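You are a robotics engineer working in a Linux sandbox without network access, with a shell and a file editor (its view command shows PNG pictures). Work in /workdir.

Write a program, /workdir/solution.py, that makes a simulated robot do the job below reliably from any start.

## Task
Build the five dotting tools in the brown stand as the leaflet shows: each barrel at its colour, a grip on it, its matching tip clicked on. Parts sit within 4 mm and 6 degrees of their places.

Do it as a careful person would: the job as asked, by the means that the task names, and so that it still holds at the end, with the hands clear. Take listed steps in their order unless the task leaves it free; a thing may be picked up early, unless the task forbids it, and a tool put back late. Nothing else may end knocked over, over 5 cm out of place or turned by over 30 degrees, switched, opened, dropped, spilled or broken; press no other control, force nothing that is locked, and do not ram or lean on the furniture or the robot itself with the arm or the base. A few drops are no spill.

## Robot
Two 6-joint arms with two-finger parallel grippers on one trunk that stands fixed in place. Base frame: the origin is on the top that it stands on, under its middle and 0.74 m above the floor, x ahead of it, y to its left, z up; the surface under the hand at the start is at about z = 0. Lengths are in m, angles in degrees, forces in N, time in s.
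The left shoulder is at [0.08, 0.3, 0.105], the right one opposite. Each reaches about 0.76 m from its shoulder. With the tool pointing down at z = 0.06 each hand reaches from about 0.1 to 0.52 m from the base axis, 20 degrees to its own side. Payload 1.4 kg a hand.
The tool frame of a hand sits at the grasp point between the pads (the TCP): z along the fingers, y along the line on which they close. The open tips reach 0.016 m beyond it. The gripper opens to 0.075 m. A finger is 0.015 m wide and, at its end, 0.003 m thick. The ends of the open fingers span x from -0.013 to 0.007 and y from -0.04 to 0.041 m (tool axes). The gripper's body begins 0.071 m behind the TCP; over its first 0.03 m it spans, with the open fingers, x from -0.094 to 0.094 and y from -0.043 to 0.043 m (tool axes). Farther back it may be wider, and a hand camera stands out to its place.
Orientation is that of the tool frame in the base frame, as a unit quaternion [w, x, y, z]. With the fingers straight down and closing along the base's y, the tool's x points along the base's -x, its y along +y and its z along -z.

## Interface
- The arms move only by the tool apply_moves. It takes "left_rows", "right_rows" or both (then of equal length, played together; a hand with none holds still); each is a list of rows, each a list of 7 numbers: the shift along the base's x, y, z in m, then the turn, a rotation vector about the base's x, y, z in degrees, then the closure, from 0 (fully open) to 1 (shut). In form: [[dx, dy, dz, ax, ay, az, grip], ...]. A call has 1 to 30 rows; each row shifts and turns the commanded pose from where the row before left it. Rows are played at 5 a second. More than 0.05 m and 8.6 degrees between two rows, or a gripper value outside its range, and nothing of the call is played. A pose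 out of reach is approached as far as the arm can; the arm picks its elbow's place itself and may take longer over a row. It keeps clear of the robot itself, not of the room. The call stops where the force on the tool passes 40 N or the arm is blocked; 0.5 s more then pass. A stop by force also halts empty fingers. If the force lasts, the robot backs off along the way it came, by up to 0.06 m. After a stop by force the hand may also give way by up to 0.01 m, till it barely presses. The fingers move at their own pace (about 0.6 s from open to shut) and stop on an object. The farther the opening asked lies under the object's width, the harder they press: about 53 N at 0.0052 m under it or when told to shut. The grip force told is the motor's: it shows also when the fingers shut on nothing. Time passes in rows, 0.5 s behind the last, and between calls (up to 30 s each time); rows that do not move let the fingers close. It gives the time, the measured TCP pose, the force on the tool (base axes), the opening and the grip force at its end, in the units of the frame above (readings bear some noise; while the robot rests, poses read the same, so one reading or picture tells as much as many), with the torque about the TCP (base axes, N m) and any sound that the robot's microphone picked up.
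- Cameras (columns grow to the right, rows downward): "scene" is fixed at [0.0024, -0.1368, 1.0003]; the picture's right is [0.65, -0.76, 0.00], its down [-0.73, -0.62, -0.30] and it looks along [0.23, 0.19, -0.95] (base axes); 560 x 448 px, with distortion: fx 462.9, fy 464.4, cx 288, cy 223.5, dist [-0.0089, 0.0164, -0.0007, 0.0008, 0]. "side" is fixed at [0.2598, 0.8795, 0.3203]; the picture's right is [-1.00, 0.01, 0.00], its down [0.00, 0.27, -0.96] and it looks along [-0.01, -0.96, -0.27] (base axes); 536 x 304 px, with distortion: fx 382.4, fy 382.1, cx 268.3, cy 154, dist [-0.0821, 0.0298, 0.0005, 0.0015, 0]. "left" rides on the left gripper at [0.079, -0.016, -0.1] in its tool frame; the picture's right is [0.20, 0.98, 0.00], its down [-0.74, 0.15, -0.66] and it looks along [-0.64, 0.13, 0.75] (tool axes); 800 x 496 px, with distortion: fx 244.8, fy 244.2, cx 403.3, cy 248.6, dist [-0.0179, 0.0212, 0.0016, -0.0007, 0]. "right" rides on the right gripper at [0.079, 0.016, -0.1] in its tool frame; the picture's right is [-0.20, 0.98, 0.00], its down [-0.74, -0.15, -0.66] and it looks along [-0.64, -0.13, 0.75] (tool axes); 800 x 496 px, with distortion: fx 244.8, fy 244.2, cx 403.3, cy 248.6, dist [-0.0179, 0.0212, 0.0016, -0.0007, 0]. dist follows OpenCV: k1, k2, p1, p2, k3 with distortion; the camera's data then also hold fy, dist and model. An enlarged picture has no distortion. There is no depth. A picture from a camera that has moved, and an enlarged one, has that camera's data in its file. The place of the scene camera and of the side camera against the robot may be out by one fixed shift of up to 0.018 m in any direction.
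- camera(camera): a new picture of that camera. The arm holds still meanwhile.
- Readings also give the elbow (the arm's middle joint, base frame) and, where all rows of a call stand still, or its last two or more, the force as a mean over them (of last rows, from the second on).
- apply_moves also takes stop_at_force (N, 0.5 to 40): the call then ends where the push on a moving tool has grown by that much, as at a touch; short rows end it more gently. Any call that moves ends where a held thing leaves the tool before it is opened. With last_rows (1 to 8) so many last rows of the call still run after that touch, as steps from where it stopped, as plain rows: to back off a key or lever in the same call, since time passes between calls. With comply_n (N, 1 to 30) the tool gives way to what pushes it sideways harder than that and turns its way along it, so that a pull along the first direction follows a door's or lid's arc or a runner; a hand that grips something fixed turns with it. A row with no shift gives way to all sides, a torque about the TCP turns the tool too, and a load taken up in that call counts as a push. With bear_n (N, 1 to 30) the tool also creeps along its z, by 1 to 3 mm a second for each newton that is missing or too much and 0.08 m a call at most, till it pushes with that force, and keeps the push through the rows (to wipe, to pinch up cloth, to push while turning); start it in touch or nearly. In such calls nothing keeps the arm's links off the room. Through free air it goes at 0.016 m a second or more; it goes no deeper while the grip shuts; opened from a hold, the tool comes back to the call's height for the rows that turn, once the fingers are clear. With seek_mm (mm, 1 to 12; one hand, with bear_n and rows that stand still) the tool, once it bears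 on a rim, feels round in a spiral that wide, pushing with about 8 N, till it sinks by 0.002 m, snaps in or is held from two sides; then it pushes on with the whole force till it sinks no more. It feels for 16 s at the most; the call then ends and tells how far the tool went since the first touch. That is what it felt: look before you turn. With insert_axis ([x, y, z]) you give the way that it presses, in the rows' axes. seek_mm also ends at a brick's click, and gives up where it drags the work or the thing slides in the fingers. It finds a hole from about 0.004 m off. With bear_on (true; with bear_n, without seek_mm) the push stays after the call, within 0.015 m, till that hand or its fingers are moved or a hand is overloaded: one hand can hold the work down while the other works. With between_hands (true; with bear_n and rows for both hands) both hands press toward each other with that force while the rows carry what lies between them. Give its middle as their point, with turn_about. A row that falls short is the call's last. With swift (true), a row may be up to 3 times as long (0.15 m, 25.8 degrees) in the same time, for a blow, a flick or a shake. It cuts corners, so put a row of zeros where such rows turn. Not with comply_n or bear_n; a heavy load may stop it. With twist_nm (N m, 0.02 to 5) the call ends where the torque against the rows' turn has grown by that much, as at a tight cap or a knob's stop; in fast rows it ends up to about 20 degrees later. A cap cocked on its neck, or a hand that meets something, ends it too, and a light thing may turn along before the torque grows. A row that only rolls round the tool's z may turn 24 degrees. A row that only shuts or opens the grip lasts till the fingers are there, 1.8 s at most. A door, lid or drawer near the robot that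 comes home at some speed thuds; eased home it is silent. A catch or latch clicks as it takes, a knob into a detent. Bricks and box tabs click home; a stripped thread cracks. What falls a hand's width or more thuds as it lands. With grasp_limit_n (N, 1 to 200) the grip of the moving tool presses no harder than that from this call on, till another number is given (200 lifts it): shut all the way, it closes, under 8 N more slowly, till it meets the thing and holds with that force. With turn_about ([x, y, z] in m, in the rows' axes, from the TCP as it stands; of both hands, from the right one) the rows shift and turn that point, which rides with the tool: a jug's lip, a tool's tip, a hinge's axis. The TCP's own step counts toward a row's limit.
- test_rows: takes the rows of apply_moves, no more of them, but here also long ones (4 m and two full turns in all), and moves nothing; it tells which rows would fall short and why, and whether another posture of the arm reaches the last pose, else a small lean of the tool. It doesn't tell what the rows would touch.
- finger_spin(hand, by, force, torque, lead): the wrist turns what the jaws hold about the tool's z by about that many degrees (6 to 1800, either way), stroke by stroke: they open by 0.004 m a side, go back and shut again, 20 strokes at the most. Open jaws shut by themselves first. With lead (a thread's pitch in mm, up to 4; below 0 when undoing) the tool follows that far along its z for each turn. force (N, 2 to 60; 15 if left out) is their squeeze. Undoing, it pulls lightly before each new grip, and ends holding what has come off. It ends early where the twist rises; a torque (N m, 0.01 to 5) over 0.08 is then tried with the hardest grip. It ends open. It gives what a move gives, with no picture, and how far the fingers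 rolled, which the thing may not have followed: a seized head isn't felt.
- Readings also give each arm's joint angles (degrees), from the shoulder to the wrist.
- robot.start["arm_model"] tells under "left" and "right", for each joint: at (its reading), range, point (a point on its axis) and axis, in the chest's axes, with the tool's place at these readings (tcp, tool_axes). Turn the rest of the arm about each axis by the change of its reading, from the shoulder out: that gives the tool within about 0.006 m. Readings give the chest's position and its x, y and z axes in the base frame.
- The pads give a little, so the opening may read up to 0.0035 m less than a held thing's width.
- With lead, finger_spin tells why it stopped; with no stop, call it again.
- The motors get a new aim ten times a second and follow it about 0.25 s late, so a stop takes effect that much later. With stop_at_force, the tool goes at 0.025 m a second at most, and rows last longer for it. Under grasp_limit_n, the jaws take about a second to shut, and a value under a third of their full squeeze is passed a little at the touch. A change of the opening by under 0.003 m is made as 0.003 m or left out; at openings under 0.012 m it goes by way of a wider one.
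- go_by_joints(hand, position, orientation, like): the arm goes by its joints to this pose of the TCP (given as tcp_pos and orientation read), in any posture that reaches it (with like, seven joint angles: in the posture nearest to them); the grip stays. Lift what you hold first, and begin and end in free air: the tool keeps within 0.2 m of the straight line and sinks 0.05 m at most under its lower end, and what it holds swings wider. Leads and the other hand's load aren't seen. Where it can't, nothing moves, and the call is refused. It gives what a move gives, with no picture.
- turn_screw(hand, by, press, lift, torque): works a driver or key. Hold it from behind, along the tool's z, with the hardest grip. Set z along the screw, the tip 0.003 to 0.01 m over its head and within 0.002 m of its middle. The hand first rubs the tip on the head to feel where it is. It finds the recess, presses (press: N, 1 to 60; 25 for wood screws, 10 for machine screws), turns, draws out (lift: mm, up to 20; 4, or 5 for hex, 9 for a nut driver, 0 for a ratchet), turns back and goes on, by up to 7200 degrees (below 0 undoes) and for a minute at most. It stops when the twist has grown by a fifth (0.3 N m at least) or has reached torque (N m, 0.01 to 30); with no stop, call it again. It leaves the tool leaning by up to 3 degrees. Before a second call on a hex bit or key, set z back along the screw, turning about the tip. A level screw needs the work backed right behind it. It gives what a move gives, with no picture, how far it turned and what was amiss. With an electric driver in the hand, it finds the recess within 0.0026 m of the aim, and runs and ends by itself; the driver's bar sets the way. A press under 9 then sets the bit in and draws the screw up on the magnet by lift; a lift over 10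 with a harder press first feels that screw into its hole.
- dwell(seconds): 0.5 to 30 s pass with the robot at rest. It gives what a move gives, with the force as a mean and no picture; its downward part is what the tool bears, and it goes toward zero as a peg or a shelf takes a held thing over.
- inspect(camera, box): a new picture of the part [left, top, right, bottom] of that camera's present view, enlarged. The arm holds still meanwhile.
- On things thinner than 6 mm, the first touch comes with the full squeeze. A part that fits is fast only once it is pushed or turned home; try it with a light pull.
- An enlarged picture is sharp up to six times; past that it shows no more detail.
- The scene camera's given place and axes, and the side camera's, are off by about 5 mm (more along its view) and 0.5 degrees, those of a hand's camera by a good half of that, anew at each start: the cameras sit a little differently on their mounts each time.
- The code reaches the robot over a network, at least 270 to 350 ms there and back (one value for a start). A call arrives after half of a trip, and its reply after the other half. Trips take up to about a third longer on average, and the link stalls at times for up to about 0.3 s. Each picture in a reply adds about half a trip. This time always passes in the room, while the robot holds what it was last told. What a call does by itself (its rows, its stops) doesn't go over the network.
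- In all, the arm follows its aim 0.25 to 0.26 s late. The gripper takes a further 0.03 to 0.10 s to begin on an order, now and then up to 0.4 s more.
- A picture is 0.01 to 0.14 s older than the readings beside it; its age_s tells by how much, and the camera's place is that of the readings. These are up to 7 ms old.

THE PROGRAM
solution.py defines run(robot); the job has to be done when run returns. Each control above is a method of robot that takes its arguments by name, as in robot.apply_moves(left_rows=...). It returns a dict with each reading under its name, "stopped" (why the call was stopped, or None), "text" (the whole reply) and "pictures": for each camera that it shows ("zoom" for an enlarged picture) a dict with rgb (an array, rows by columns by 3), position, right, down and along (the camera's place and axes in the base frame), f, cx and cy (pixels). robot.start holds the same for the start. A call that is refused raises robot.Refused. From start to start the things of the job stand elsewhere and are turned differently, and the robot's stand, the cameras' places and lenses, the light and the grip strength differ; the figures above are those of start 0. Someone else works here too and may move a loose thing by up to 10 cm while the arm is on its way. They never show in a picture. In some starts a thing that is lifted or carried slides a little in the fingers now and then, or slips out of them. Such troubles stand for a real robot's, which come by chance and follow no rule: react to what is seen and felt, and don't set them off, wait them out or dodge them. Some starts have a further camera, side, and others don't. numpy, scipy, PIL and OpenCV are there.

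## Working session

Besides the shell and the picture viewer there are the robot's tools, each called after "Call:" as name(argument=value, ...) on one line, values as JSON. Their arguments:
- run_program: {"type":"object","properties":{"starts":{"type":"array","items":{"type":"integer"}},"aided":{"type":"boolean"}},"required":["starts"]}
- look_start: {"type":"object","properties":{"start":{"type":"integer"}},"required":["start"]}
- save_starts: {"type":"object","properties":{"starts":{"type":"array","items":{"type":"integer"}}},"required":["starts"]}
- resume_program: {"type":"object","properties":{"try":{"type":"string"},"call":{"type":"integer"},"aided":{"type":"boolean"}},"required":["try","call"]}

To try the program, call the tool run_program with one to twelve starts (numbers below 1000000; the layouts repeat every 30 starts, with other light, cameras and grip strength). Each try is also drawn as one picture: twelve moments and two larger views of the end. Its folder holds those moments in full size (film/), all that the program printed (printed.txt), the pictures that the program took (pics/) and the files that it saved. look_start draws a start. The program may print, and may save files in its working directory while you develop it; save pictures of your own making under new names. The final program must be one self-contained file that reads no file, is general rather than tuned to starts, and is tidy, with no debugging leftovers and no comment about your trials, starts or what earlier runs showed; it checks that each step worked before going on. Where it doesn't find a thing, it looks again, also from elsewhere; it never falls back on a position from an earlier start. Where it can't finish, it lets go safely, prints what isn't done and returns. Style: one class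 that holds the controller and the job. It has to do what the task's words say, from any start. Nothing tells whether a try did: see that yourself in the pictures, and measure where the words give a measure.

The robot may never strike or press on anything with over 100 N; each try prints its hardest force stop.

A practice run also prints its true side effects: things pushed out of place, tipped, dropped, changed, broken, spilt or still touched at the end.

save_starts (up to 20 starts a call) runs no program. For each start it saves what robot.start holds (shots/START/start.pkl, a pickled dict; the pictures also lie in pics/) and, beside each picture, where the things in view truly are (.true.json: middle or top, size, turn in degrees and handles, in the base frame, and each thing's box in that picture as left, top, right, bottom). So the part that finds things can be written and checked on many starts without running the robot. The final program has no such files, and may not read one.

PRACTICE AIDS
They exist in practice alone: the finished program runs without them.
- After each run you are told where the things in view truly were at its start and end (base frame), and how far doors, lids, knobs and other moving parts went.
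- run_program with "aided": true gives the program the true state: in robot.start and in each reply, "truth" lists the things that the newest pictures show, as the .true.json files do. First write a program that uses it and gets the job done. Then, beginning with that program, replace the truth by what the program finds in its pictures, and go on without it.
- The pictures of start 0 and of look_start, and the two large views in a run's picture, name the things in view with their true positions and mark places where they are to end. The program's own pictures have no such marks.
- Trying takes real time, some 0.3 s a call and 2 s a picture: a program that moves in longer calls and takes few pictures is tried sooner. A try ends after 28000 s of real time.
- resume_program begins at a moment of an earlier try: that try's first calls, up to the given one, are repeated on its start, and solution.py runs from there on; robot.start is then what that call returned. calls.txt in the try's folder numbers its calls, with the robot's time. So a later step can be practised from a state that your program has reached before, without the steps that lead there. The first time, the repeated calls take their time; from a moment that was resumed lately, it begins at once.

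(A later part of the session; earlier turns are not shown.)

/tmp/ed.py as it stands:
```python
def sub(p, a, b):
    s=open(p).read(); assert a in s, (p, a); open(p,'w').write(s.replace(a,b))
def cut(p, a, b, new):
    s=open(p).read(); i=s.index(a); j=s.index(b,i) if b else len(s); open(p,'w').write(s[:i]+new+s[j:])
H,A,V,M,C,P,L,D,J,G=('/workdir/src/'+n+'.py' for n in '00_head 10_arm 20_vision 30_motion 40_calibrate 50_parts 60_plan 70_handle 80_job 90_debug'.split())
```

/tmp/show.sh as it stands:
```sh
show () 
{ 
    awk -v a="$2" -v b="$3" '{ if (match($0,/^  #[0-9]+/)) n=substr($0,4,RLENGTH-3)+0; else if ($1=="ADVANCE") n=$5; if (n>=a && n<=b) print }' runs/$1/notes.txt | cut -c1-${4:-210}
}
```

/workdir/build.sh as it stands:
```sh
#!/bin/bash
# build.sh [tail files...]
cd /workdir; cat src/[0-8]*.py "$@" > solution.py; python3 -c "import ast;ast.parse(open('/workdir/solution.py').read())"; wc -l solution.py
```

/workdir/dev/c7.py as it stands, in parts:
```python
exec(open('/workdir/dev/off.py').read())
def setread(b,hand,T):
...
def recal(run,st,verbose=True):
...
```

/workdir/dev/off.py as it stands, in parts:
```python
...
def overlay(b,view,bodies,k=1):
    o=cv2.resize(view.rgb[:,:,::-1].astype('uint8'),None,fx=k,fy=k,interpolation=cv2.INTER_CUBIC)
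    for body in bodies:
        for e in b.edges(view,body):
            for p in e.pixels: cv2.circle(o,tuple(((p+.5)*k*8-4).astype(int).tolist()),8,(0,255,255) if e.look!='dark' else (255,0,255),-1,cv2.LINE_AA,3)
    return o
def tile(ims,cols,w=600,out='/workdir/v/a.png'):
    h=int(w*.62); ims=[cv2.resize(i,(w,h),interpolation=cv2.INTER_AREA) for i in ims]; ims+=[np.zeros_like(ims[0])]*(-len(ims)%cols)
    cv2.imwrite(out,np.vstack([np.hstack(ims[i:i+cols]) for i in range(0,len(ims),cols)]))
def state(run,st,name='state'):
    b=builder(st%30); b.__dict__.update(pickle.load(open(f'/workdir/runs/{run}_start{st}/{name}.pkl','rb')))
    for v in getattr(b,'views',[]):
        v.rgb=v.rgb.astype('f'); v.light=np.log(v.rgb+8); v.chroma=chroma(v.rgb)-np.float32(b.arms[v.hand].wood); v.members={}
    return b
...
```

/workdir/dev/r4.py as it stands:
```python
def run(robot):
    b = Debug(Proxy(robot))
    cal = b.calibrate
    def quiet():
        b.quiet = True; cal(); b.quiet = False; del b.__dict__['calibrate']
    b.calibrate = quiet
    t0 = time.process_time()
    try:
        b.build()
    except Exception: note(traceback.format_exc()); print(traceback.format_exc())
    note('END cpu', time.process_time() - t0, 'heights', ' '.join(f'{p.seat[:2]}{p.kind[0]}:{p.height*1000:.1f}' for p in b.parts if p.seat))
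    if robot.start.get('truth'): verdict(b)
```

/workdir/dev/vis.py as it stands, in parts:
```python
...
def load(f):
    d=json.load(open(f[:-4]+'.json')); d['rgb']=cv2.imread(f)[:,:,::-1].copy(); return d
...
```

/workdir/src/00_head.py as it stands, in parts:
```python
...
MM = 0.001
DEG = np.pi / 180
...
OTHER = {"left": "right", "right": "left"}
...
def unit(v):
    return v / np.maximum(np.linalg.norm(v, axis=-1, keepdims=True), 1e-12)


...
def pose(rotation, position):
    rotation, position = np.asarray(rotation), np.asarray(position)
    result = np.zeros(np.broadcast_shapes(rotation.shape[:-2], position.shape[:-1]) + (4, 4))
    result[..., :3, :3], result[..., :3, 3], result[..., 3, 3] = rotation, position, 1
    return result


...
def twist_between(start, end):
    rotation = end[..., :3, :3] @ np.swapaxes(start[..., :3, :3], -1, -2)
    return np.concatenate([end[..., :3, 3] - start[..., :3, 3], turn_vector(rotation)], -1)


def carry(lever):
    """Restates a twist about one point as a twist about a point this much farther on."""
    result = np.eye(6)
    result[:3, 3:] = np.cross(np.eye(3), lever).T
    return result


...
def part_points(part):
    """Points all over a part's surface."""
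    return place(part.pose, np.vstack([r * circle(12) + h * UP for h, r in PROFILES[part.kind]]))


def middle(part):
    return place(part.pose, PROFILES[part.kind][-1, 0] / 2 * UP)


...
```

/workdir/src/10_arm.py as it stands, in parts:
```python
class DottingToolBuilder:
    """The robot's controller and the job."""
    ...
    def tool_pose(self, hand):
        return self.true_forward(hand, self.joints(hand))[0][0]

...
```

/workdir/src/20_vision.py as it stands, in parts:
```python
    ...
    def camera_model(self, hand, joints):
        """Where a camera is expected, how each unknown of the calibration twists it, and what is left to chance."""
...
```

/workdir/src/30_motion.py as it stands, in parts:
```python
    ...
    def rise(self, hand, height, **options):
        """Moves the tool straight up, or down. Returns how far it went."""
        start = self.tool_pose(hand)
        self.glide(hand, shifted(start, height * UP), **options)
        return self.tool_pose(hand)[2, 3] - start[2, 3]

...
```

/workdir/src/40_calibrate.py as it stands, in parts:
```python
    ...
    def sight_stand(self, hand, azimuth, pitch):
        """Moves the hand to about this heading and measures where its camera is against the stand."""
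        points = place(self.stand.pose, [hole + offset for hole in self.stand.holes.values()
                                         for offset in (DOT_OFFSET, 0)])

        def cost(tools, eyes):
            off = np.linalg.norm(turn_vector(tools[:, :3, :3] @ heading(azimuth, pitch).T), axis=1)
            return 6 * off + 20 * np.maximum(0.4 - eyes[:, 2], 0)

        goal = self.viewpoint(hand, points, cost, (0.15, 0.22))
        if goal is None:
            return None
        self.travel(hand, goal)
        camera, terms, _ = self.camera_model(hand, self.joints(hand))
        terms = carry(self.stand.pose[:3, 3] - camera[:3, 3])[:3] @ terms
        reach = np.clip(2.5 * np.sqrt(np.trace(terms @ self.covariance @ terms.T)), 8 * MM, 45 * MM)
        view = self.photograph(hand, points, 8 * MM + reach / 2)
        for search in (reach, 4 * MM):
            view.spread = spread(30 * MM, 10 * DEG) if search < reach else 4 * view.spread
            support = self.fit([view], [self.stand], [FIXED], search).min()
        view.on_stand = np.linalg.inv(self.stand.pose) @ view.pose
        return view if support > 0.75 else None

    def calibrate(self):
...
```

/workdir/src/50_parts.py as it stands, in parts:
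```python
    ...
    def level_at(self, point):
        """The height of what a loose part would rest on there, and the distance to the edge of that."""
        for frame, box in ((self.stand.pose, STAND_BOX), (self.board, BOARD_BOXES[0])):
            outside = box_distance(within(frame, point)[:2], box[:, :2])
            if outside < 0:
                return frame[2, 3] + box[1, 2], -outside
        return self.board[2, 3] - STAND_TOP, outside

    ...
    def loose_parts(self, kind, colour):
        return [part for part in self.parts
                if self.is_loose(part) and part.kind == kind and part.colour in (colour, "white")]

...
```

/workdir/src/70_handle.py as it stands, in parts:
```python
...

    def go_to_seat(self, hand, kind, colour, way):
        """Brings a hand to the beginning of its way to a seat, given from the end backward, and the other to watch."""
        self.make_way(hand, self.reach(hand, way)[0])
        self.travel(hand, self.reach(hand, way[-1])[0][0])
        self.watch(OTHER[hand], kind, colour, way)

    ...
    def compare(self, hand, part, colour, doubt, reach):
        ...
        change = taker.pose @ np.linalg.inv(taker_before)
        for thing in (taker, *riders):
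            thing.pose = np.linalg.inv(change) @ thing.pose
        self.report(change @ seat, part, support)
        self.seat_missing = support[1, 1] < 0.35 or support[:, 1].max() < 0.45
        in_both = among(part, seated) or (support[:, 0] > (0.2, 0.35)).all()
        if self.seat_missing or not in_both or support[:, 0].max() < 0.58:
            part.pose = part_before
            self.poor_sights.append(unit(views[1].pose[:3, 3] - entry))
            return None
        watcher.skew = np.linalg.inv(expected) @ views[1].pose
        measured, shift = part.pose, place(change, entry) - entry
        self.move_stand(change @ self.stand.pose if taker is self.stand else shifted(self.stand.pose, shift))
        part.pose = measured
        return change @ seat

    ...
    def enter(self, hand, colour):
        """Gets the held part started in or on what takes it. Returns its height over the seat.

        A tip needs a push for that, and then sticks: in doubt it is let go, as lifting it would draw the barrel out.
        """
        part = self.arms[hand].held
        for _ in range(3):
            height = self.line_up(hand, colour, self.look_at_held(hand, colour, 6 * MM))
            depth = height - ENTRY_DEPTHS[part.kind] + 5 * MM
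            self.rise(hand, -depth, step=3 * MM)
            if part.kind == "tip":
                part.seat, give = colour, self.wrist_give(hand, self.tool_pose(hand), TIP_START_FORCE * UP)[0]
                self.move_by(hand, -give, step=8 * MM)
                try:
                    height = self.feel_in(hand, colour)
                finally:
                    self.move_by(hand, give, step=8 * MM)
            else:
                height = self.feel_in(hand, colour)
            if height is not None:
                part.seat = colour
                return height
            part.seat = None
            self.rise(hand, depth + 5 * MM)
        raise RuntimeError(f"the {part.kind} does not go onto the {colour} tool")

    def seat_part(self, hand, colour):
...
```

```bash
cd /workdir && . /tmp/show.sh; show 027_start56 500 600 220 | grep -v '    fit' | grep -v '>> off' | head -70
```

```text
  #501 t=792.9 r n=3 d=[  4.4   1.5 -20.8] w=[-0.   0.1  0.4] g=0.65 {'stop_at_force': 12} p [ 272.3 -203.6   34.3] dr [-0.   0.5  0.4] F [-0.2, 0.0, 0.8] o 0.0257 0.0   
  #502 t=794.1 r n=1 d=[0. 0. 0.] w=[0. 0. 0.] g=1.00  p [ 272.4 -203.3   34.3] dr [ 0.1 -0.   0.1] F [-0.1, 0.3, 0.2] o 0.0129 57.9   
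  #503 t=795.9 r n=4 d=[-0.5 -0.5 55.3] w=[ 0. -0. -0.] g=1.00  p [ 272.5 -203.2   87.8] dr [0. 0. 0.] F [0.7, -1.4, -1.1] o 0.0129 58.0   
  in hand: pitch 51.1 depth 7.1 (5.0) height 11.8 (12.0)
ADVANCE tip blue call 504
  #505 t=800.0 l n=12 d=[ 34.3 311.3  20.6] w=[ 0.5  0.7 50. ] g=0.65  p [332.3 331.  224.9] dr [ 0.5  0.5 49.9] F [2.2, -1.3, 3.2] o 0.0265 0.0   
  #506 t=803.2 r n=11 d=[ 31.1 165.9  90.9] w=[ 0.  -6.5 50.3] g=1.00  p [302.6 -38.7 178.4] dr [-0.9 -2.5 50.4] F [-1.0, -1.3, -0.7] o 0.0129 57.9   
  #507 t=804.7 l n=1 d=[0. 0. 0.] w=[0. 0. 0.] g=0.00  p [332.  330.1 225. ] dr [-0.3 -0.   0. ] F [0.8, 0.8, 0.9] o 0.0745 0.0   
  #508 t=808.6 l n=12 d=[ -45.7 -288.4  -20.7] w=[-23.  -37.4 -67.6] g=0.00  p [286.4  42.6 203.9] dr [-24.5 -38.  -66.3] F [1.0, -1.7, -0.4] o 0.0745 0.0   
  #511 t=811.3 r n=1 d=[ -0.2   2.8 -14.7] w=[ 0.2 -0.1  0. ] g=1.00  p [302.9 -35.8 165.3] dr [-0.1 -0.1  0.2] F [0.4, 0.1, 1.5] o 0.0129 58.1   
  #514 t=814.1 r n=1 d=[-1.2  0.4 -0.2] w=[ 0.7 -0.4  0. ] g=1.00  p [301.  -34.9 164. ] dr [ 0.5 -0.4  0.2] F [1.0, -0.2, 0.3] o 0.0129 57.6   
  #517 t=817.3 r n=3 d=[ 0.1  0.1 -6.5] w=[0. 0. 0.] g=1.00  p [303.1 -32.5 161.9] dr [ 1.1 -1.   0. ] F [0.7, 0.6, 3.2] o 0.0129 57.9   
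  #518 t=818.9 r n=3 d=[ -8.6  -9.1 -11.5] w=[-2.9  2.7  0.2] g=1.00  p [300.  -34.5 159.7] dr [-0.5  0.6 -0.1] F [0.3, 0.1, 5.3] o 0.0129 57.9   
  #521 t=822.0 r n=3 d=[ 8.6  9.1 11.5] w=[ 2.9 -2.7 -0.2] g=1.00  p [302.6 -32.4 160.7] dr [ 0.5 -0.4 -0.1] F [-0.3, 0.4, 2.3] o 0.0129 58.0   
  #522 t=823.1 r n=1 d=[0. 0. 0.] w=[0. 0. 0.] g=0.65  p [302.9 -33.1 160.2] dr [-0.1  0.  -0.1] F [-0.2, 0.3, 1.1] o 0.0257 0.1   
  #523 t=824.8 r n=4 d=[-0.5 -0.6 55. ] w=[0. 0. 0.] g=0.65  p [301.6 -34.6 213.5] dr [-0.4  0.4  0.2] F [-0.8, -0.8, -1.8] o 0.0257 0.1   
ADVANCE tip blue call 525
  #526 t=827.5 r n=1 d=[0. 0. 0.] w=[0. 0. 0.] g=0.65  p [301.7 -34.6 213.7] dr [ 0.1 -0.1 -0.1] F [-0.5, -0.4, -0.8] o 0.0257 0.0   
  #527 t=830.9 l n=12 d=[ 45.4 287.3  20.9] w=[23.1 37.5 67.4] g=0.00  p [331.8 328.7 224.2] dr [24.7 38.1 65.7] F [-1.0, -1.2, -2.1] o 0.0745 0.1   
  #528 t=832.5 r n=4 d=[ -6.2 -12.   -5.7] w=[-15.9  14.    9.4] g=0.65  p [294.4 -46.4 207.4] dr [-15.8  14.1   9.7] F [-1.8, -1.6, -2.6] o 0.0257 0.0   
  #529 t=838.0 l n=18 d=[-118.2 -334.2  -57.1] w=[-18.1 -48.2 -65.9] g=0.00  p [214.1  -4.2 169.6] dr [-30.3 -46.9 -60.9] F [0.8, 0.8, 0.4] o 0.0745 0.1   
  #532 t=841.3 r n=4 d=[ 10.4  11.9 -36.5] w=[-10.5   9.    0. ] g=0.65  p [305.5 -34.6 170.9] dr [-10.4   8.8   0.1] F [-3.1, -2.4, -1.9] o 0.0257 0.0   
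  #533 t=843.1 r n=4 d=[  2.1   2.7 -17.1] w=[-4.9  4.  -0.3] g=0.65  p [307.4 -32.  153.9] dr [-4.8  3.9 -0.5] F [-2.1, -3.1, -2.7] o 0.0257 0.1   
  #534 t=844.4 r n=1 d=[0. 0. 0.] w=[0. 0. 0.] g=1.00  p [307.6 -32.  153.4] dr [0. 0. 0.] F [1.4, 1.7, 2.6] o 0.0129 57.6   
  #537 t=847.4 r n=2 d=[ 0.1  1.6 -0.7] w=[-3.7  3.3  0. ] g=1.00  p [307.7 -30.1 152.8] dr [-3.7  3.2  0.2] F [-2.1, -2.6, 0.2] o 0.0129 58.5   
  #538 t=848.7 r n=2 d=[ 0.1 -0.3 -3.5] w=[-0.1  0.1  0. ] g=1.00  p [307.6 -30.2 151.6] dr [-0.1  0.2  0. ] F [-1.1, 0.0, 4.3] o 0.0129 58.1   
  #539 t=850.0 r n=2 d=[ 0.2 -0.2 -3.5] w=[ 0.  -0.1 -0. ] g=1.00  p [307.2 -31.3 150.7] dr [ 0.2 -0.3 -0.1] F [1.9, 1.5, 11.0] o 0.0129 58.3   
  #540 t=851.2 r n=2 d=[ 0.6  0.9 -3.5] w=[-0.2  0.1 -0. ] g=1.00  p [307.3 -31.3 149.2] dr [-0.2  0.2 -0. ] F [-0.7, 0.2, 12.4] o 0.0129 58.2   
  #541 t=852.5 r n=2 d=[ 0.5  0.9 -3.5] w=[-0. -0. -0.] g=1.00  p [306.8 -31.1 147.4] dr [0. 0. 0.] F [-0.9, -0.7, 17.4] o 0.0129 57.9   
  #542 t=853.8 r n=2 d=[ 1.   0.7 -3.5] w=[-0. -0. -0.] g=1.00  p [306.9 -30.3 143.9] dr [-0.4 -0.1  0.2] F [-0.7, -0.6, 15.0] o 0.0129 57.8  {'heard': 'snap'} 
  #543 t=855.1 r n=2 d=[-2.2 -2.1 13.3] w=[0.3 0.  0. ] g=1.00  p [307.2 -30.3 149. ] dr [0. 0. 0.] F [0.2, -0.3, 1.0] o 0.0129 58.0   
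  #544 t=856.4 r n=1 d=[0. 0. 0.] w=[0. 0. 0.] g=0.65  p [307.3 -30.4 149. ] dr [0. 0. 0.] F [-0.5, -0.5, 0.5] o 0.0257 0.0   
  #545 t=858.7 r n=7 d=[-11.7 -15.9  58.3] w=[ 19.3 -16.1   0. ] g=0.65  p [295.5 -46.4 205.9] dr [ 19.3 -15.7  -0.2] F [0.5, 2.0, 1.3] o 0.0257 0.1   
ADVANCE tip purple call 547
SETBACK 547 no hand can get at a tip for the purple tool
  #548 t=871.7 l n=20 d=[-10.2  95.7 -14.5] w=[116.4 -45.5 -61.4] g=0.00  p [202.8  90.6 153.1] dr [100.7 -64.4 -69.1] F [0.3, 1.6, -1.1] o 0.0745 0.1   
  #550 t=874.1 r n=1 d=[0. 0. 0.] w=[0. 0. 0.] g=0.00  p [295.7 -46.5 206.6] dr [-0.1 -0.1  0.1] F [-1.6, -0.7, -0.7] o 0.0749 0.0   
  #551 t=877.7 r n=12 d=[-113.2 -160.5 -110.1] w=[-52.   26.4  28.7] g=0.00  p [ 181.6 -206.    96.5] dr [-53.9  25.2  24.8] F [0.9, 1.4, 0.5] o 0.0749 0.0   
  detect pic 552 put:0.80
ADVANCE tip purple call 552
TAKE right purple tip [ 205.86 -268.56   15.4 ] [ 0.22 -0.95 -0.21] cost 0.56 grasp pitch 72 direct
  #553 t=880.4 r n=1 d=[0. 0. 0.] w=[0. 0. 0.] g=0.65  p [ 182.  -206.1   96.8] dr [-0.2  0.   0. ] F [0.2, 1.6, -0.1] o 0.0257 0.0   
  #554 t=885.5 r n=21 d=[ 27.8 -73.1 -15.4] w=[  11.     4.3 -154.2] g=0.65  p [ 209.3 -279.9   81.1] dr [   4.3    6.1 -154.1] F [1.0, 0.0, 0.9] o 0.0257 0.1   
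  detect pic 555 put:0.98
  #556 t=889.1 r n=3 d=[ -3.9   2.3 -34.5] w=[-1.3 -0.5 -0.9] g=0.65 {'stop_at_force': 15} p [ 205.9 -277.1   47.6] dr [-1.2 -0.6 -0.9] F [1.2, -0.6, -0.5] o 0.0257 0.1   
  #558 t=891.5 r n=3 d=[ -0.4  -0.1 -21.2] w=[-0.1  0.1  0.1] g=0.65 {'stop_at_force': 12} p [ 205.8 -277.1   26.1] dr [-0.1 -0.1 -0. ] F [-0.3, -0.3, 1.4] o 0.0257 0.1   
  #559 t=892.8 r n=1 d=[0. 0. 0.] w=[0. 0. 0.] g=1.00  p [ 205.1 -276.    26.6] dr [ 0.4  0.5 -0. ] F [-0.2, 0.0, 0.6] o 0.0129 57.7   
  #560 t=894.5 r n=4 d=[-0.5  0.2 55.2] w=[-0. -0.  0.] g=1.00  p [ 204.8 -276.4   80.4] dr [-0.2 -0.1 -0. ] F [0.8, 0.1, -0.8] o 0.0129 58.1   
  in hand: pitch 71.4 depth 3.2 (3.0) height 10.3 (10.5)
ADVANCE tip purple call 561
  #562 t=900.6 r n=21 d=[ 87.8 189.2  99. ] w=[ -35.3 -110.7   79.4] g=1.00  p [292.7 -86.5 179.2] dr [ -39.6 -110.1   77.9] F [0.3, 0.5, 2.0] o 0.0129 58.3   
  #563 t=907.0 l n=22 d=[ 169.3 -107.6   23.1] w=[-106.6   31.6   89. ] g=0.00  p [372.2 -15.8 177.2] dr [-82.2  33.  109.9] F [1.3, -2.4, 1.0] o 0.0745 0.1   
  #566 t=909.8 r n=2 d=[  3.7  -1.1 -16.9] w=[-0.   0.2  0. ] g=1.00  p [296.1 -88.6 162.2] dr [-0.2  0.3 -0.1] F [2.9, 1.2, 1.8] o 0.0129 58.0   
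  #569 t=912.4 r n=1 d=[ 0.5  0.8 -0.1] w=[-0.2  0.2  0. ] g=1.00  p [297.3 -88.2 161.8] dr [ 0.1 -0.2  0. ] F [-0.8, -0.4, 1.0] o 0.0129 58.3   
  #572 t=915.5 r n=3 d=[ 0.1  0.1 -7. ] w=[0. 0. 0.] g=1.00  p [298.1 -86.9 159.7] dr [ 0.5 -0.4  0.1] F [-1.0, -0.3, -0.8] o 0.0129 58.0   
  #573 t=917.1 r n=3 d=[ -7.9  -6.9 -19.6] w=[-3.5  3.9  0. ] g=1.00  p [296.5 -87.9 157. ] dr [-0.6  0.6  0.2] F [1.0, 0.3, 5.3] o 0.0129 57.9   
  #576 t=920.2 r n=3 d=[ 7.9  6.9 19.6] w=[ 3.5 -3.9 -0. ] g=1.00  p [297.6 -86.3 158.4] dr [ 0.3 -0.7 -0. ] F [-1.0, -0.3, 1.8] o 0.0129 57.8   
  #577 t=921.3 r n=1 d=[0. 0. 0.] w=[0. 0. 0.] g=0.65  p [298.3 -87.2 157.5] dr [-0.1  0.2 -0.2] F [-0.1, -0.1, 0.0] o 0.0257 0.1   
  #578 t=923.0 r n=4 d=[-0.5 -0.5 55. ] w=[0. 0. 0.] g=0.65  p [297.3 -87.7 211.1] dr [-0.3  0.2  0.2] F [0.2, -0.9, -2.0] o 0.0257 0.0   
ADVANCE tip purple call 580
  #581 t=925.6 r n=1 d=[0. 0. 0.] w=[0. 0. 0.] g=0.65  p [297.4 -87.7 211.3] dr [0. 0. 0.] F [0.0, -0.7, -0.2] o 0.0257 0.0   
  #582 t=929.1 l n=13 d=[-40.8 345.8  48.3] w=[ 6.  15.8 42.9] g=0.00  p [332.8 328.7 224.7] dr [ 6.4 16.8 42.8] F [0.7, -0.7, 1.7] o 0.0745 0.0   
  #583 t=932.0 r n=9 d=[-4.3 -1.6 -3.6] w=[-23.4  33.   -0.9] g=0.65  p [293.5 -90.  207.3] dr [-25.4  31.2   0.2] F [-1.2, -1.0, -2.3] o 0.0257 0.1   
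  #584 t=936.2 l n=15 d=[-109.8 -338.4  -22.1] w=[-35.5 -43.4 -84.7] g=0.00  p [222.9  -9.1 203.7] dr [-39.7 -42.6 -83.1] F [-1.8, 1.3, -1.0] o 0.0745 0.1   
  #587 t=939.5 r n=4 d=[ 11.2  10.  -37.3] w=[-9.  10.8  0.2] g=0.65  p [303.7 -80.  170.9] dr [-9.2 10.9  0.1] F [-2.0, -0.8, -1.3] o 0.0257 0.0   
  #588 t=941.2 r n=4 d=[  4.2   2.4 -17.8] w=[-3.7  4.6  0. ] g=0.65  p [307.9 -77.9 153.3] dr [-3.3  4.5 -0.1] F [-1.6, -1.2, -1.8] o 0.0257 0.1   
  #589 t=942.5 r n=1 d=[0. 0. 0.] w=[0. 0. 0.] g=1.00  p [308.2 -78.2 152.7] dr [-0.1  0.2 -0.1] F [-3.1, 0.1, 0.1] o 0.0129 58.0   
  #592 t=945.0 r n=1 d=[ 0.5  0.6 -0.4] w=[-1.3  2.1  0. ] g=1.00  p [308.5 -76.3 153.2] dr [-1.3  1.9  0.2] F [-1.6, -1.2, -0.1] o 0.0129 58.1   
  #593 t=946.4 r n=2 d=[ 0.3 -1.3 -3.5] w=[-0.1  0.2  0. ] g=1.00  p [309.2 -77.5 151.2] dr [ 0.   0.  -0.1] F [-2.5, -0.4, 5.7] o 0.0129 58.0   
  #594 t=947.6 r n=2 d=[-0.4 -0.1 -3.5] w=[-0.1  0.2  0. ] g=1.00  p [308.5 -77.8 149.7] dr [ 0.1 -0.2  0. ] F [1.3, 0.8, 12.9] o 0.0129 58.0   
```

```bash
cd /workdir && cat > /tmp/l3.py <<'E'
import sys; __name__='x'
exec(open('/workdir/dev/c7.py').read())
for f in sorted(glob.glob(f'/workdir/runs/027_start56/st*.pkl'),key=lambda f:int(f.split('/st')[-1][:-4])):
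    b=state('027',56,f.split('/')[-1][:-4])
    for p in b.loose_parts('tip','purple'):
        if p.kind=='tip': print(f.split('/')[-1],(middle(p)*1000).round(1),p.pose[:3,2].round(2),round(p.quality,2),(part_points(p)[:,2].min()*1000).round(1), np.array(b.level_at(middle(p)))*1000)
E
python3 /tmp/l3.py | awk '!s[$2$3$4$5]++'; grep -n "detect" runs/027_start56/notes.txt | grep -o "pic [0-9]*\|put:[0-9.]*" | paste -sd' '
```

```text
st45.pkl [ 203.1 -266.5    6.6] [ 0.18 -0.98 -0.08] 1.0 -0.3 [8.66 4.82]
st552.pkl [ 205.9 -268.6   15.4] [ 0.22 -0.95 -0.21] 0.8 8.7 [8.66 7.58]
pic 35 pic 37 pic 39 pic 41 put:1.00 pic 43 put:0.99 pic 45 put:1.00 pic 48 put:1.00 pic 74 put:1.00 pic 105 put:1.00 pic 132 put:1.00 pic 161 put:1.00 pic 199 put:1.00 pic 229 put:1.00 pic 254 put:1.00 pic 280 put:1.00 pic 308 put:1.00 pic 335 put:1.00 pic 349 put:1.00 pic 400 put:1.00 pic 448 put:1.00 pic 498 put:1.00 pic 552 put:0.80 pic 555 put:0.98
```

```bash
cd /workdir && cat > /tmp/e4.py <<'E'
exec(open('/tmp/ed.py').read())
sub(D,"            self.poor_sights.append(unit(views[1].pose[:3, 3] - entry))\n","            self.shun_sight(OTHER[hand], entry)\n")
sub(D,'''    def go_to_seat(self''','''    def shun_sight(self, hand, point):
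        """Has the next watch kept from another direction than that from the point to this hand's camera."""
        self.poor_sights.append(unit((self.tool_pose(hand) @ self.arms[hand].mount)[:3, 3] - point))

    def go_to_seat(self''')
sub(D,'''            self.rise(hand, depth + 5 * MM)
        raise''','''            self.rise(hand, depth + 5 * MM)
        self.shun_sight(OTHER[hand], part.pose[:3, 3])
        raise''')
E
python3 /tmp/e4.py
cat > /tmp/c8.py <<'E'
import sys; __name__='x'
src=open('/workdir/dev/c7.py').read().replace("exec(open('/workdir/dev/off.py').read())","exec(open('/workdir/dev/off.py').read().replace('/workdir/src/',sys.argv[1]))")
exec(src)
for st in map(int,sys.argv[2:]):
    t0=time.time(); b,V=recal('027',st,False); R=[]
    for v in V:
        if v is None: continue
        cam,terms,noise=b.camera_model(v.hand,v.joints); t=twist_between(cam,b.stand.pose@v.on_stand); R.append(np.r_[(carry(b.stand.pose[:3,3]-cam[:3,3])@t)[:3]*1000,t[3:]/DEG])
    print(st,len(R),np.sqrt(np.mean(np.square(R),0)),(b.stand.pose[:3,3]*1000),f'{time.time()-t0:.0f}s',flush=True)
E
(python3 /tmp/c8.py /workdir/src/ 48 50 51 53 54 55 56 57 59 > /tmp/a.txt & python3 /tmp/c8.py /tmp/src_bak8/ 48 50 51 53 54 55 56 57 59 > /tmp/b.txt; wait); paste -d'\n' /tmp/a.txt /tmp/b.txt; grep -c STAND_EDGES /tmp/src_bak8/00_head.py
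```

```text
Still running in the background as job /tmp/bash_jobs.1000/2db67b823fd2 (pid 10612).bash: 10619 Killed                     python3 /tmp/c8.py /tmp/src_bak8/ 48 50 51 53 54 55 56 57 59 > /tmp/b.txt
```

```bash
cd /workdir; cat /tmp/bash_jobs.1000/2db67b823fd2/rc 2>/dev/null; ps aux --sort=-rss | head -5 | cut -c1-160; free -m; cat /tmp/a.txt /tmp/b.txt; grep -n "shun_sight" src/*.py
```

```text
1
USER       PID %CPU %MEM    VSZ   RSS TTY      STAT START   TIME COMMAND
root         1  0.3  0.3  67688 14812 ?        S<Ll 09:34   2:47 /process_api --firecracker-init --addr 0.0.0.0:2024 --max-ws-buffer-size 32768 --block-local-co
agent    10756  0.0  0.1   7112  4236 ?        R    21:28   0:00 ps aux --sort=-rss
agent      451  0.0  0.0   6268  3696 ?        Ss   09:34   0:01 bash /dev/fd/3
               total        used        free      shared  buff/cache   available
Mem:            3984         315        3722          13         140        3668
Swap:              0           0           0
48 13 [0.52 0.49 0.35 0.06 0.17 0.13] [263.67   8.41  48.68] 7s
50 14 [0.53 0.59 0.49 0.08 0.1  0.15] [313.07 109.21  48.7 ] 8s
51 14 [0.51 0.62 0.36 0.1  0.11 0.13] [313.87 109.    48.57] 8s
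53 14 [0.53 0.4  0.32 0.08 0.1  0.1 ] [263.88 109.75  48.59] 8s
54 14 [0.54 0.51 0.32 0.1  0.11 0.12] [313.4  107.95  48.53] 8s
55 14 [0.45 0.42 0.32 0.05 0.11 0.11] [263.18  58.47  48.52] 8s
56 13 [0.47 0.6  0.5  0.1  0.19 0.16] [314.15   8.73  48.74] 631s
57 14 [0.38 0.5  0.28 0.03 0.09 0.11] [314.25   9.53  48.43] 8s
59 14 [0.44 0.46 0.39 0.09 0.14 0.14] [263.98  60.15  48.7 ] 7s
48 13 [0.51 0.49 0.37 0.05 0.13 0.12] [263.83   8.23  48.7 ] 7s
50 14 [0.53 0.59 0.49 0.08 0.09 0.15] [313.11 109.21  48.7 ] 7s
51 14 [0.51 0.61 0.36 0.09 0.1  0.13] [313.96 109.    48.58] 8s
53 14 [0.53 0.41 0.31 0.08 0.09 0.09] [263.89 109.73  48.6 ] 8s
54 14 [0.54 0.5  0.34 0.09 0.12 0.12] [313.4  107.97  48.54] 8s
55 14 [0.46 0.42 0.33 0.05 0.13 0.12] [263.17  58.47  48.52] 8s
src/70_handle.py:120:    def shun_sight(self, hand, point):
src/70_handle.py:172:            self.shun_sight(OTHER[hand], entry)
src/70_handle.py:262:        self.shun_sight(OTHER[hand], part.pose[:3, 3])
```

```bash
cd /workdir && cat > /tmp/e5.py <<'E'
exec(open('/tmp/ed.py').read())
sub(C,"""        view.on_stand = np.linalg.inv(self.stand.pose) @ view.pose
        return view if support > 0.75 else None
""","""        on_stand = np.linalg.inv(self.stand.pose) @ view.pose
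        return Record(hand=hand, joints=view.joints, on_stand=on_stand, doubt=view.doubt) if support > 0.75 else None
""")
E
python3 /tmp/e5.py
cat > /tmp/c9.py <<'E'
import sys; __name__='x'
exec(open('/workdir/dev/c7.py').read())
f0=DottingToolBuilder.fit; S=[]; ims=[]
def fit(s,views,bodies,*a):
    r=f0(s,views,bodies,*a)
    if bodies[0].kind=='stand':
        S.append(round(float(r.min()),2))
        if r.min()<.8 and len(S)%2==0: ims.append(overlay(s,views[0],bodies))
    return r
DottingToolBuilder.fit=fit
for st in map(int,sys.argv[1:]):
    S.clear(); recal('027',st,False); print(st,S[1::2])
if ims: tile(ims,2,w=800)
E
timeout 200 python3 /tmp/c9.py 48 56 59
```

```text
48 [1.0, 1.0, 0.99, 0.99, 1.0, 0.99, 0.97, 1.0, 1.0, 0.91, 0.98, 0.93, 0.0, 0.98]
56 [1.0, 0.98, 0.99, 0.97, 0.97, 0.99, 0.97, 1.0, 1.0, 0.91, 0.98, 0.96, 0.0, 0.98]
59 [1.0, 0.99, 0.99, 0.97, 1.0, 0.98, 0.97, 1.0, 1.0, 0.92, 0.97, 0.93, 0.98, 0.97]
```

View /workdir/v/a.png

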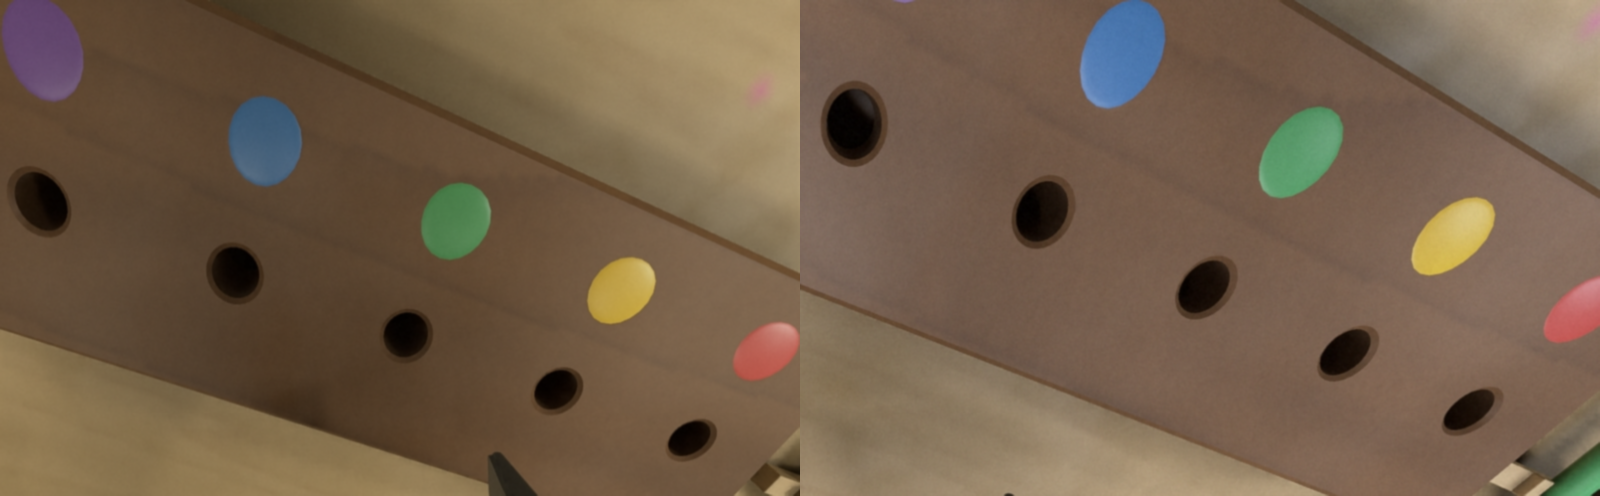

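```bash
cd /workdir && cat > /tmp/c10.py <<'E'
import sys; __name__='x'
exec(open('/workdir/dev/c7.py').read())
f0=DottingToolBuilder.fit; S=[]
def fit(s,views,bodies,sp,reach,*a):
    v=views[0]; p0=v.pose.copy(); r=f0(s,views,bodies,sp,reach,*a)
    if bodies[0].kind=='stand':
        S.append(1)
        if len(S)>22: print(v.hand,(v.joints/DEG).round(),'reach',round(reach*1000),r.round(2),'read->prior',(twist_between(v.read,p0)/np.r_[[MM]*3,[DEG]*3]).round(1),'moved',(twist_between(p0,v.pose)/np.r_[[MM]*3,[DEG]*3]).round(1), v.read[:3,3]*1000)
    return r
DottingToolBuilder.fit=fit
for st in map(int,sys.argv[1:]):
    S.clear(); recal('027',st,False)
E
timeout 200 python3 /tmp/c10.py 48 56; . /tmp/show.sh; show 027_start48 28 33 200; python3 - <<'E'
import pickle;s=pickle.load(open('/workdir/shots/18/start.pkl','rb'));print(s['arm_model']['right']['range'])
E
```

```text
right [ 69.  23.  81.  61.  90. -10.] reach 8 [[0.93]] read->prior [ 1.7 -8.7 -1.8 -3.   3.5 -4. ] moved [-0.2 -0.7  0.4 -0.1 -0.2 -0.3] [169.9 -27.3 181.9]
right [ 69.  23.  81.  61.  90. -10.] reach 4 [[0.93]] read->prior [ 1.4 -9.5 -1.3 -3.1  3.3 -4.3] moved [-0.2  0.  -0.1 -0.  -0.1 -0. ] [169.9 -27.3 181.9]
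right [51. 34. 64. 80. 90. 15.] reach 8 [[0.]] read->prior [ 5.1 -1.3 -0.2 -2.3  3.2 -4.6] moved [0. 0. 0. 0. 0. 0.] [217.1 -26.7 203.4]
right [51. 34. 64. 80. 90. 15.] reach 4 [[0.]] read->prior [ 5.1 -1.3 -0.2 -2.3  3.2 -4.6] moved [0. 0. 0. 0. 0. 0.] [217.1 -26.7 203.4]
right [ 62.  30.  67.  74. 114.  72.] reach 8 [[0.98]] read->prior [11.6 -4.4 -6.3 -1.   2.3 -4.2] moved [ 2.3  0.2  0.5  0.   0.4 -0.2] [178.7  99.2 181.4]
right [ 62.  30.  67.  74. 114.  72.] reach 4 [[0.98]] read->prior [13.9 -4.2 -5.7 -1.   2.7 -4.3] moved [ 0.3  0.   0.1  0.   0.1 -0. ] [178.7  99.2 181.4]
right [ 61.  26.  76.  62.  86. -10.] reach 8 [[0.96]] read->prior [14.4 -6.6 -0.2 -4.  -0.3  2.9] moved [-0.8 -0.8  0.5 -0.1 -0.2 -0.4] [208.1 -29.6 179.7]
right [ 61.  26.  76.  62.  86. -10.] reach 4 [[0.96]] read->prior [13.5 -7.4  0.3 -4.1 -0.4  2.5] moved [-0.3  0.  -0.1 -0.  -0.1 -0. ] [208.1 -29.6 179.7]
right [36. 39. 53. 84. 88.  7.] reach 8 [[0.]] read->prior [ 8.3 -6.6  0.2 -3.4  1.8  3.2] moved [0. 0. 0. 0. 0. 0.] [302.5 -83.  211.4]
right [36. 39. 53. 84. 88.  7.] reach 4 [[0.]] read->prior [ 8.3 -6.6  0.2 -3.4  1.8  3.2] moved [0. 0. 0. 0. 0. 0.] [302.5 -83.  211.4]
right [ 55.  35.  59.  75. 111.  72.] reach 8 [[0.98]] read->prior [ 2.3 -9.8 -9.6 -5.   0.9  2.6] moved [ 0.7  0.1  0.7  0.1  0.3 -0.1] [237.6 105.6 184.6]
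right [ 55.  35.  59.  75. 111.  72.] reach 4 [[0.98]] read->prior [ 3.1 -9.7 -8.9 -5.   1.2  2.6] moved [ 0.1 -0.   0.1  0.   0.1 -0. ] [237.6 105.6 184.6]
  #28 t=55.0 r n=7 d=[-18.6  22.3 -12.9] w=[-24.1  11.6  30. ] g=0.00  p [210.1  69.8 108.3] dr [-23.9  11.1  30.2] F [-1.4, -3.0, -1.8] o 0.0749 0.1   
  #30 t=58.3 r n=7 d=[ 83.9 -60.8  -1.7] w=[-10.1  10.1 -42.9] g=0.00  p [293.6   8.3 106.6] dr [-10.2  10.2 -42.9] F [-2.7, -3.7, -0.7] o 0.0749 0.1   
  #32 t=61.9 r n=8 d=[-4.6 53.5 19.6] w=[  5.9 -25.3 -46.4] g=0.00  p [288.6  61.7 125.1] dr [  6.3 -23.2 -47.1] F [1.8, 2.5, 1.2] o 0.0749 0.0   
[[-148.0, 173.0], [-88.0, 118.0], [0.0, 0.0], [2.0, 175.0], [-88.0, 88.0], [2.0, 178.0], [-118.0, 118.0]]
```

```bash
cd /workdir && ./build.sh src/90_debug.py dev/r4.py && timeout 400 python3 dev/p7.py 23 2>&1 | tail -5; cat res.sh
```

```text
1970 solution.py
23 [] 1283 rows 24s
#!/bin/bash
# res.sh state.pkl script.py : dev build that resumes from a pickled state
cd /workdir
python3 - "$1" > /tmp/blob.py <<'PY'
import sys,base64
print('BLOB = %r' % base64.b64encode(open(sys.argv[1],'rb').read()).decode())
PY
./build.sh src/90_debug.py /tmp/blob.py "$2"
```

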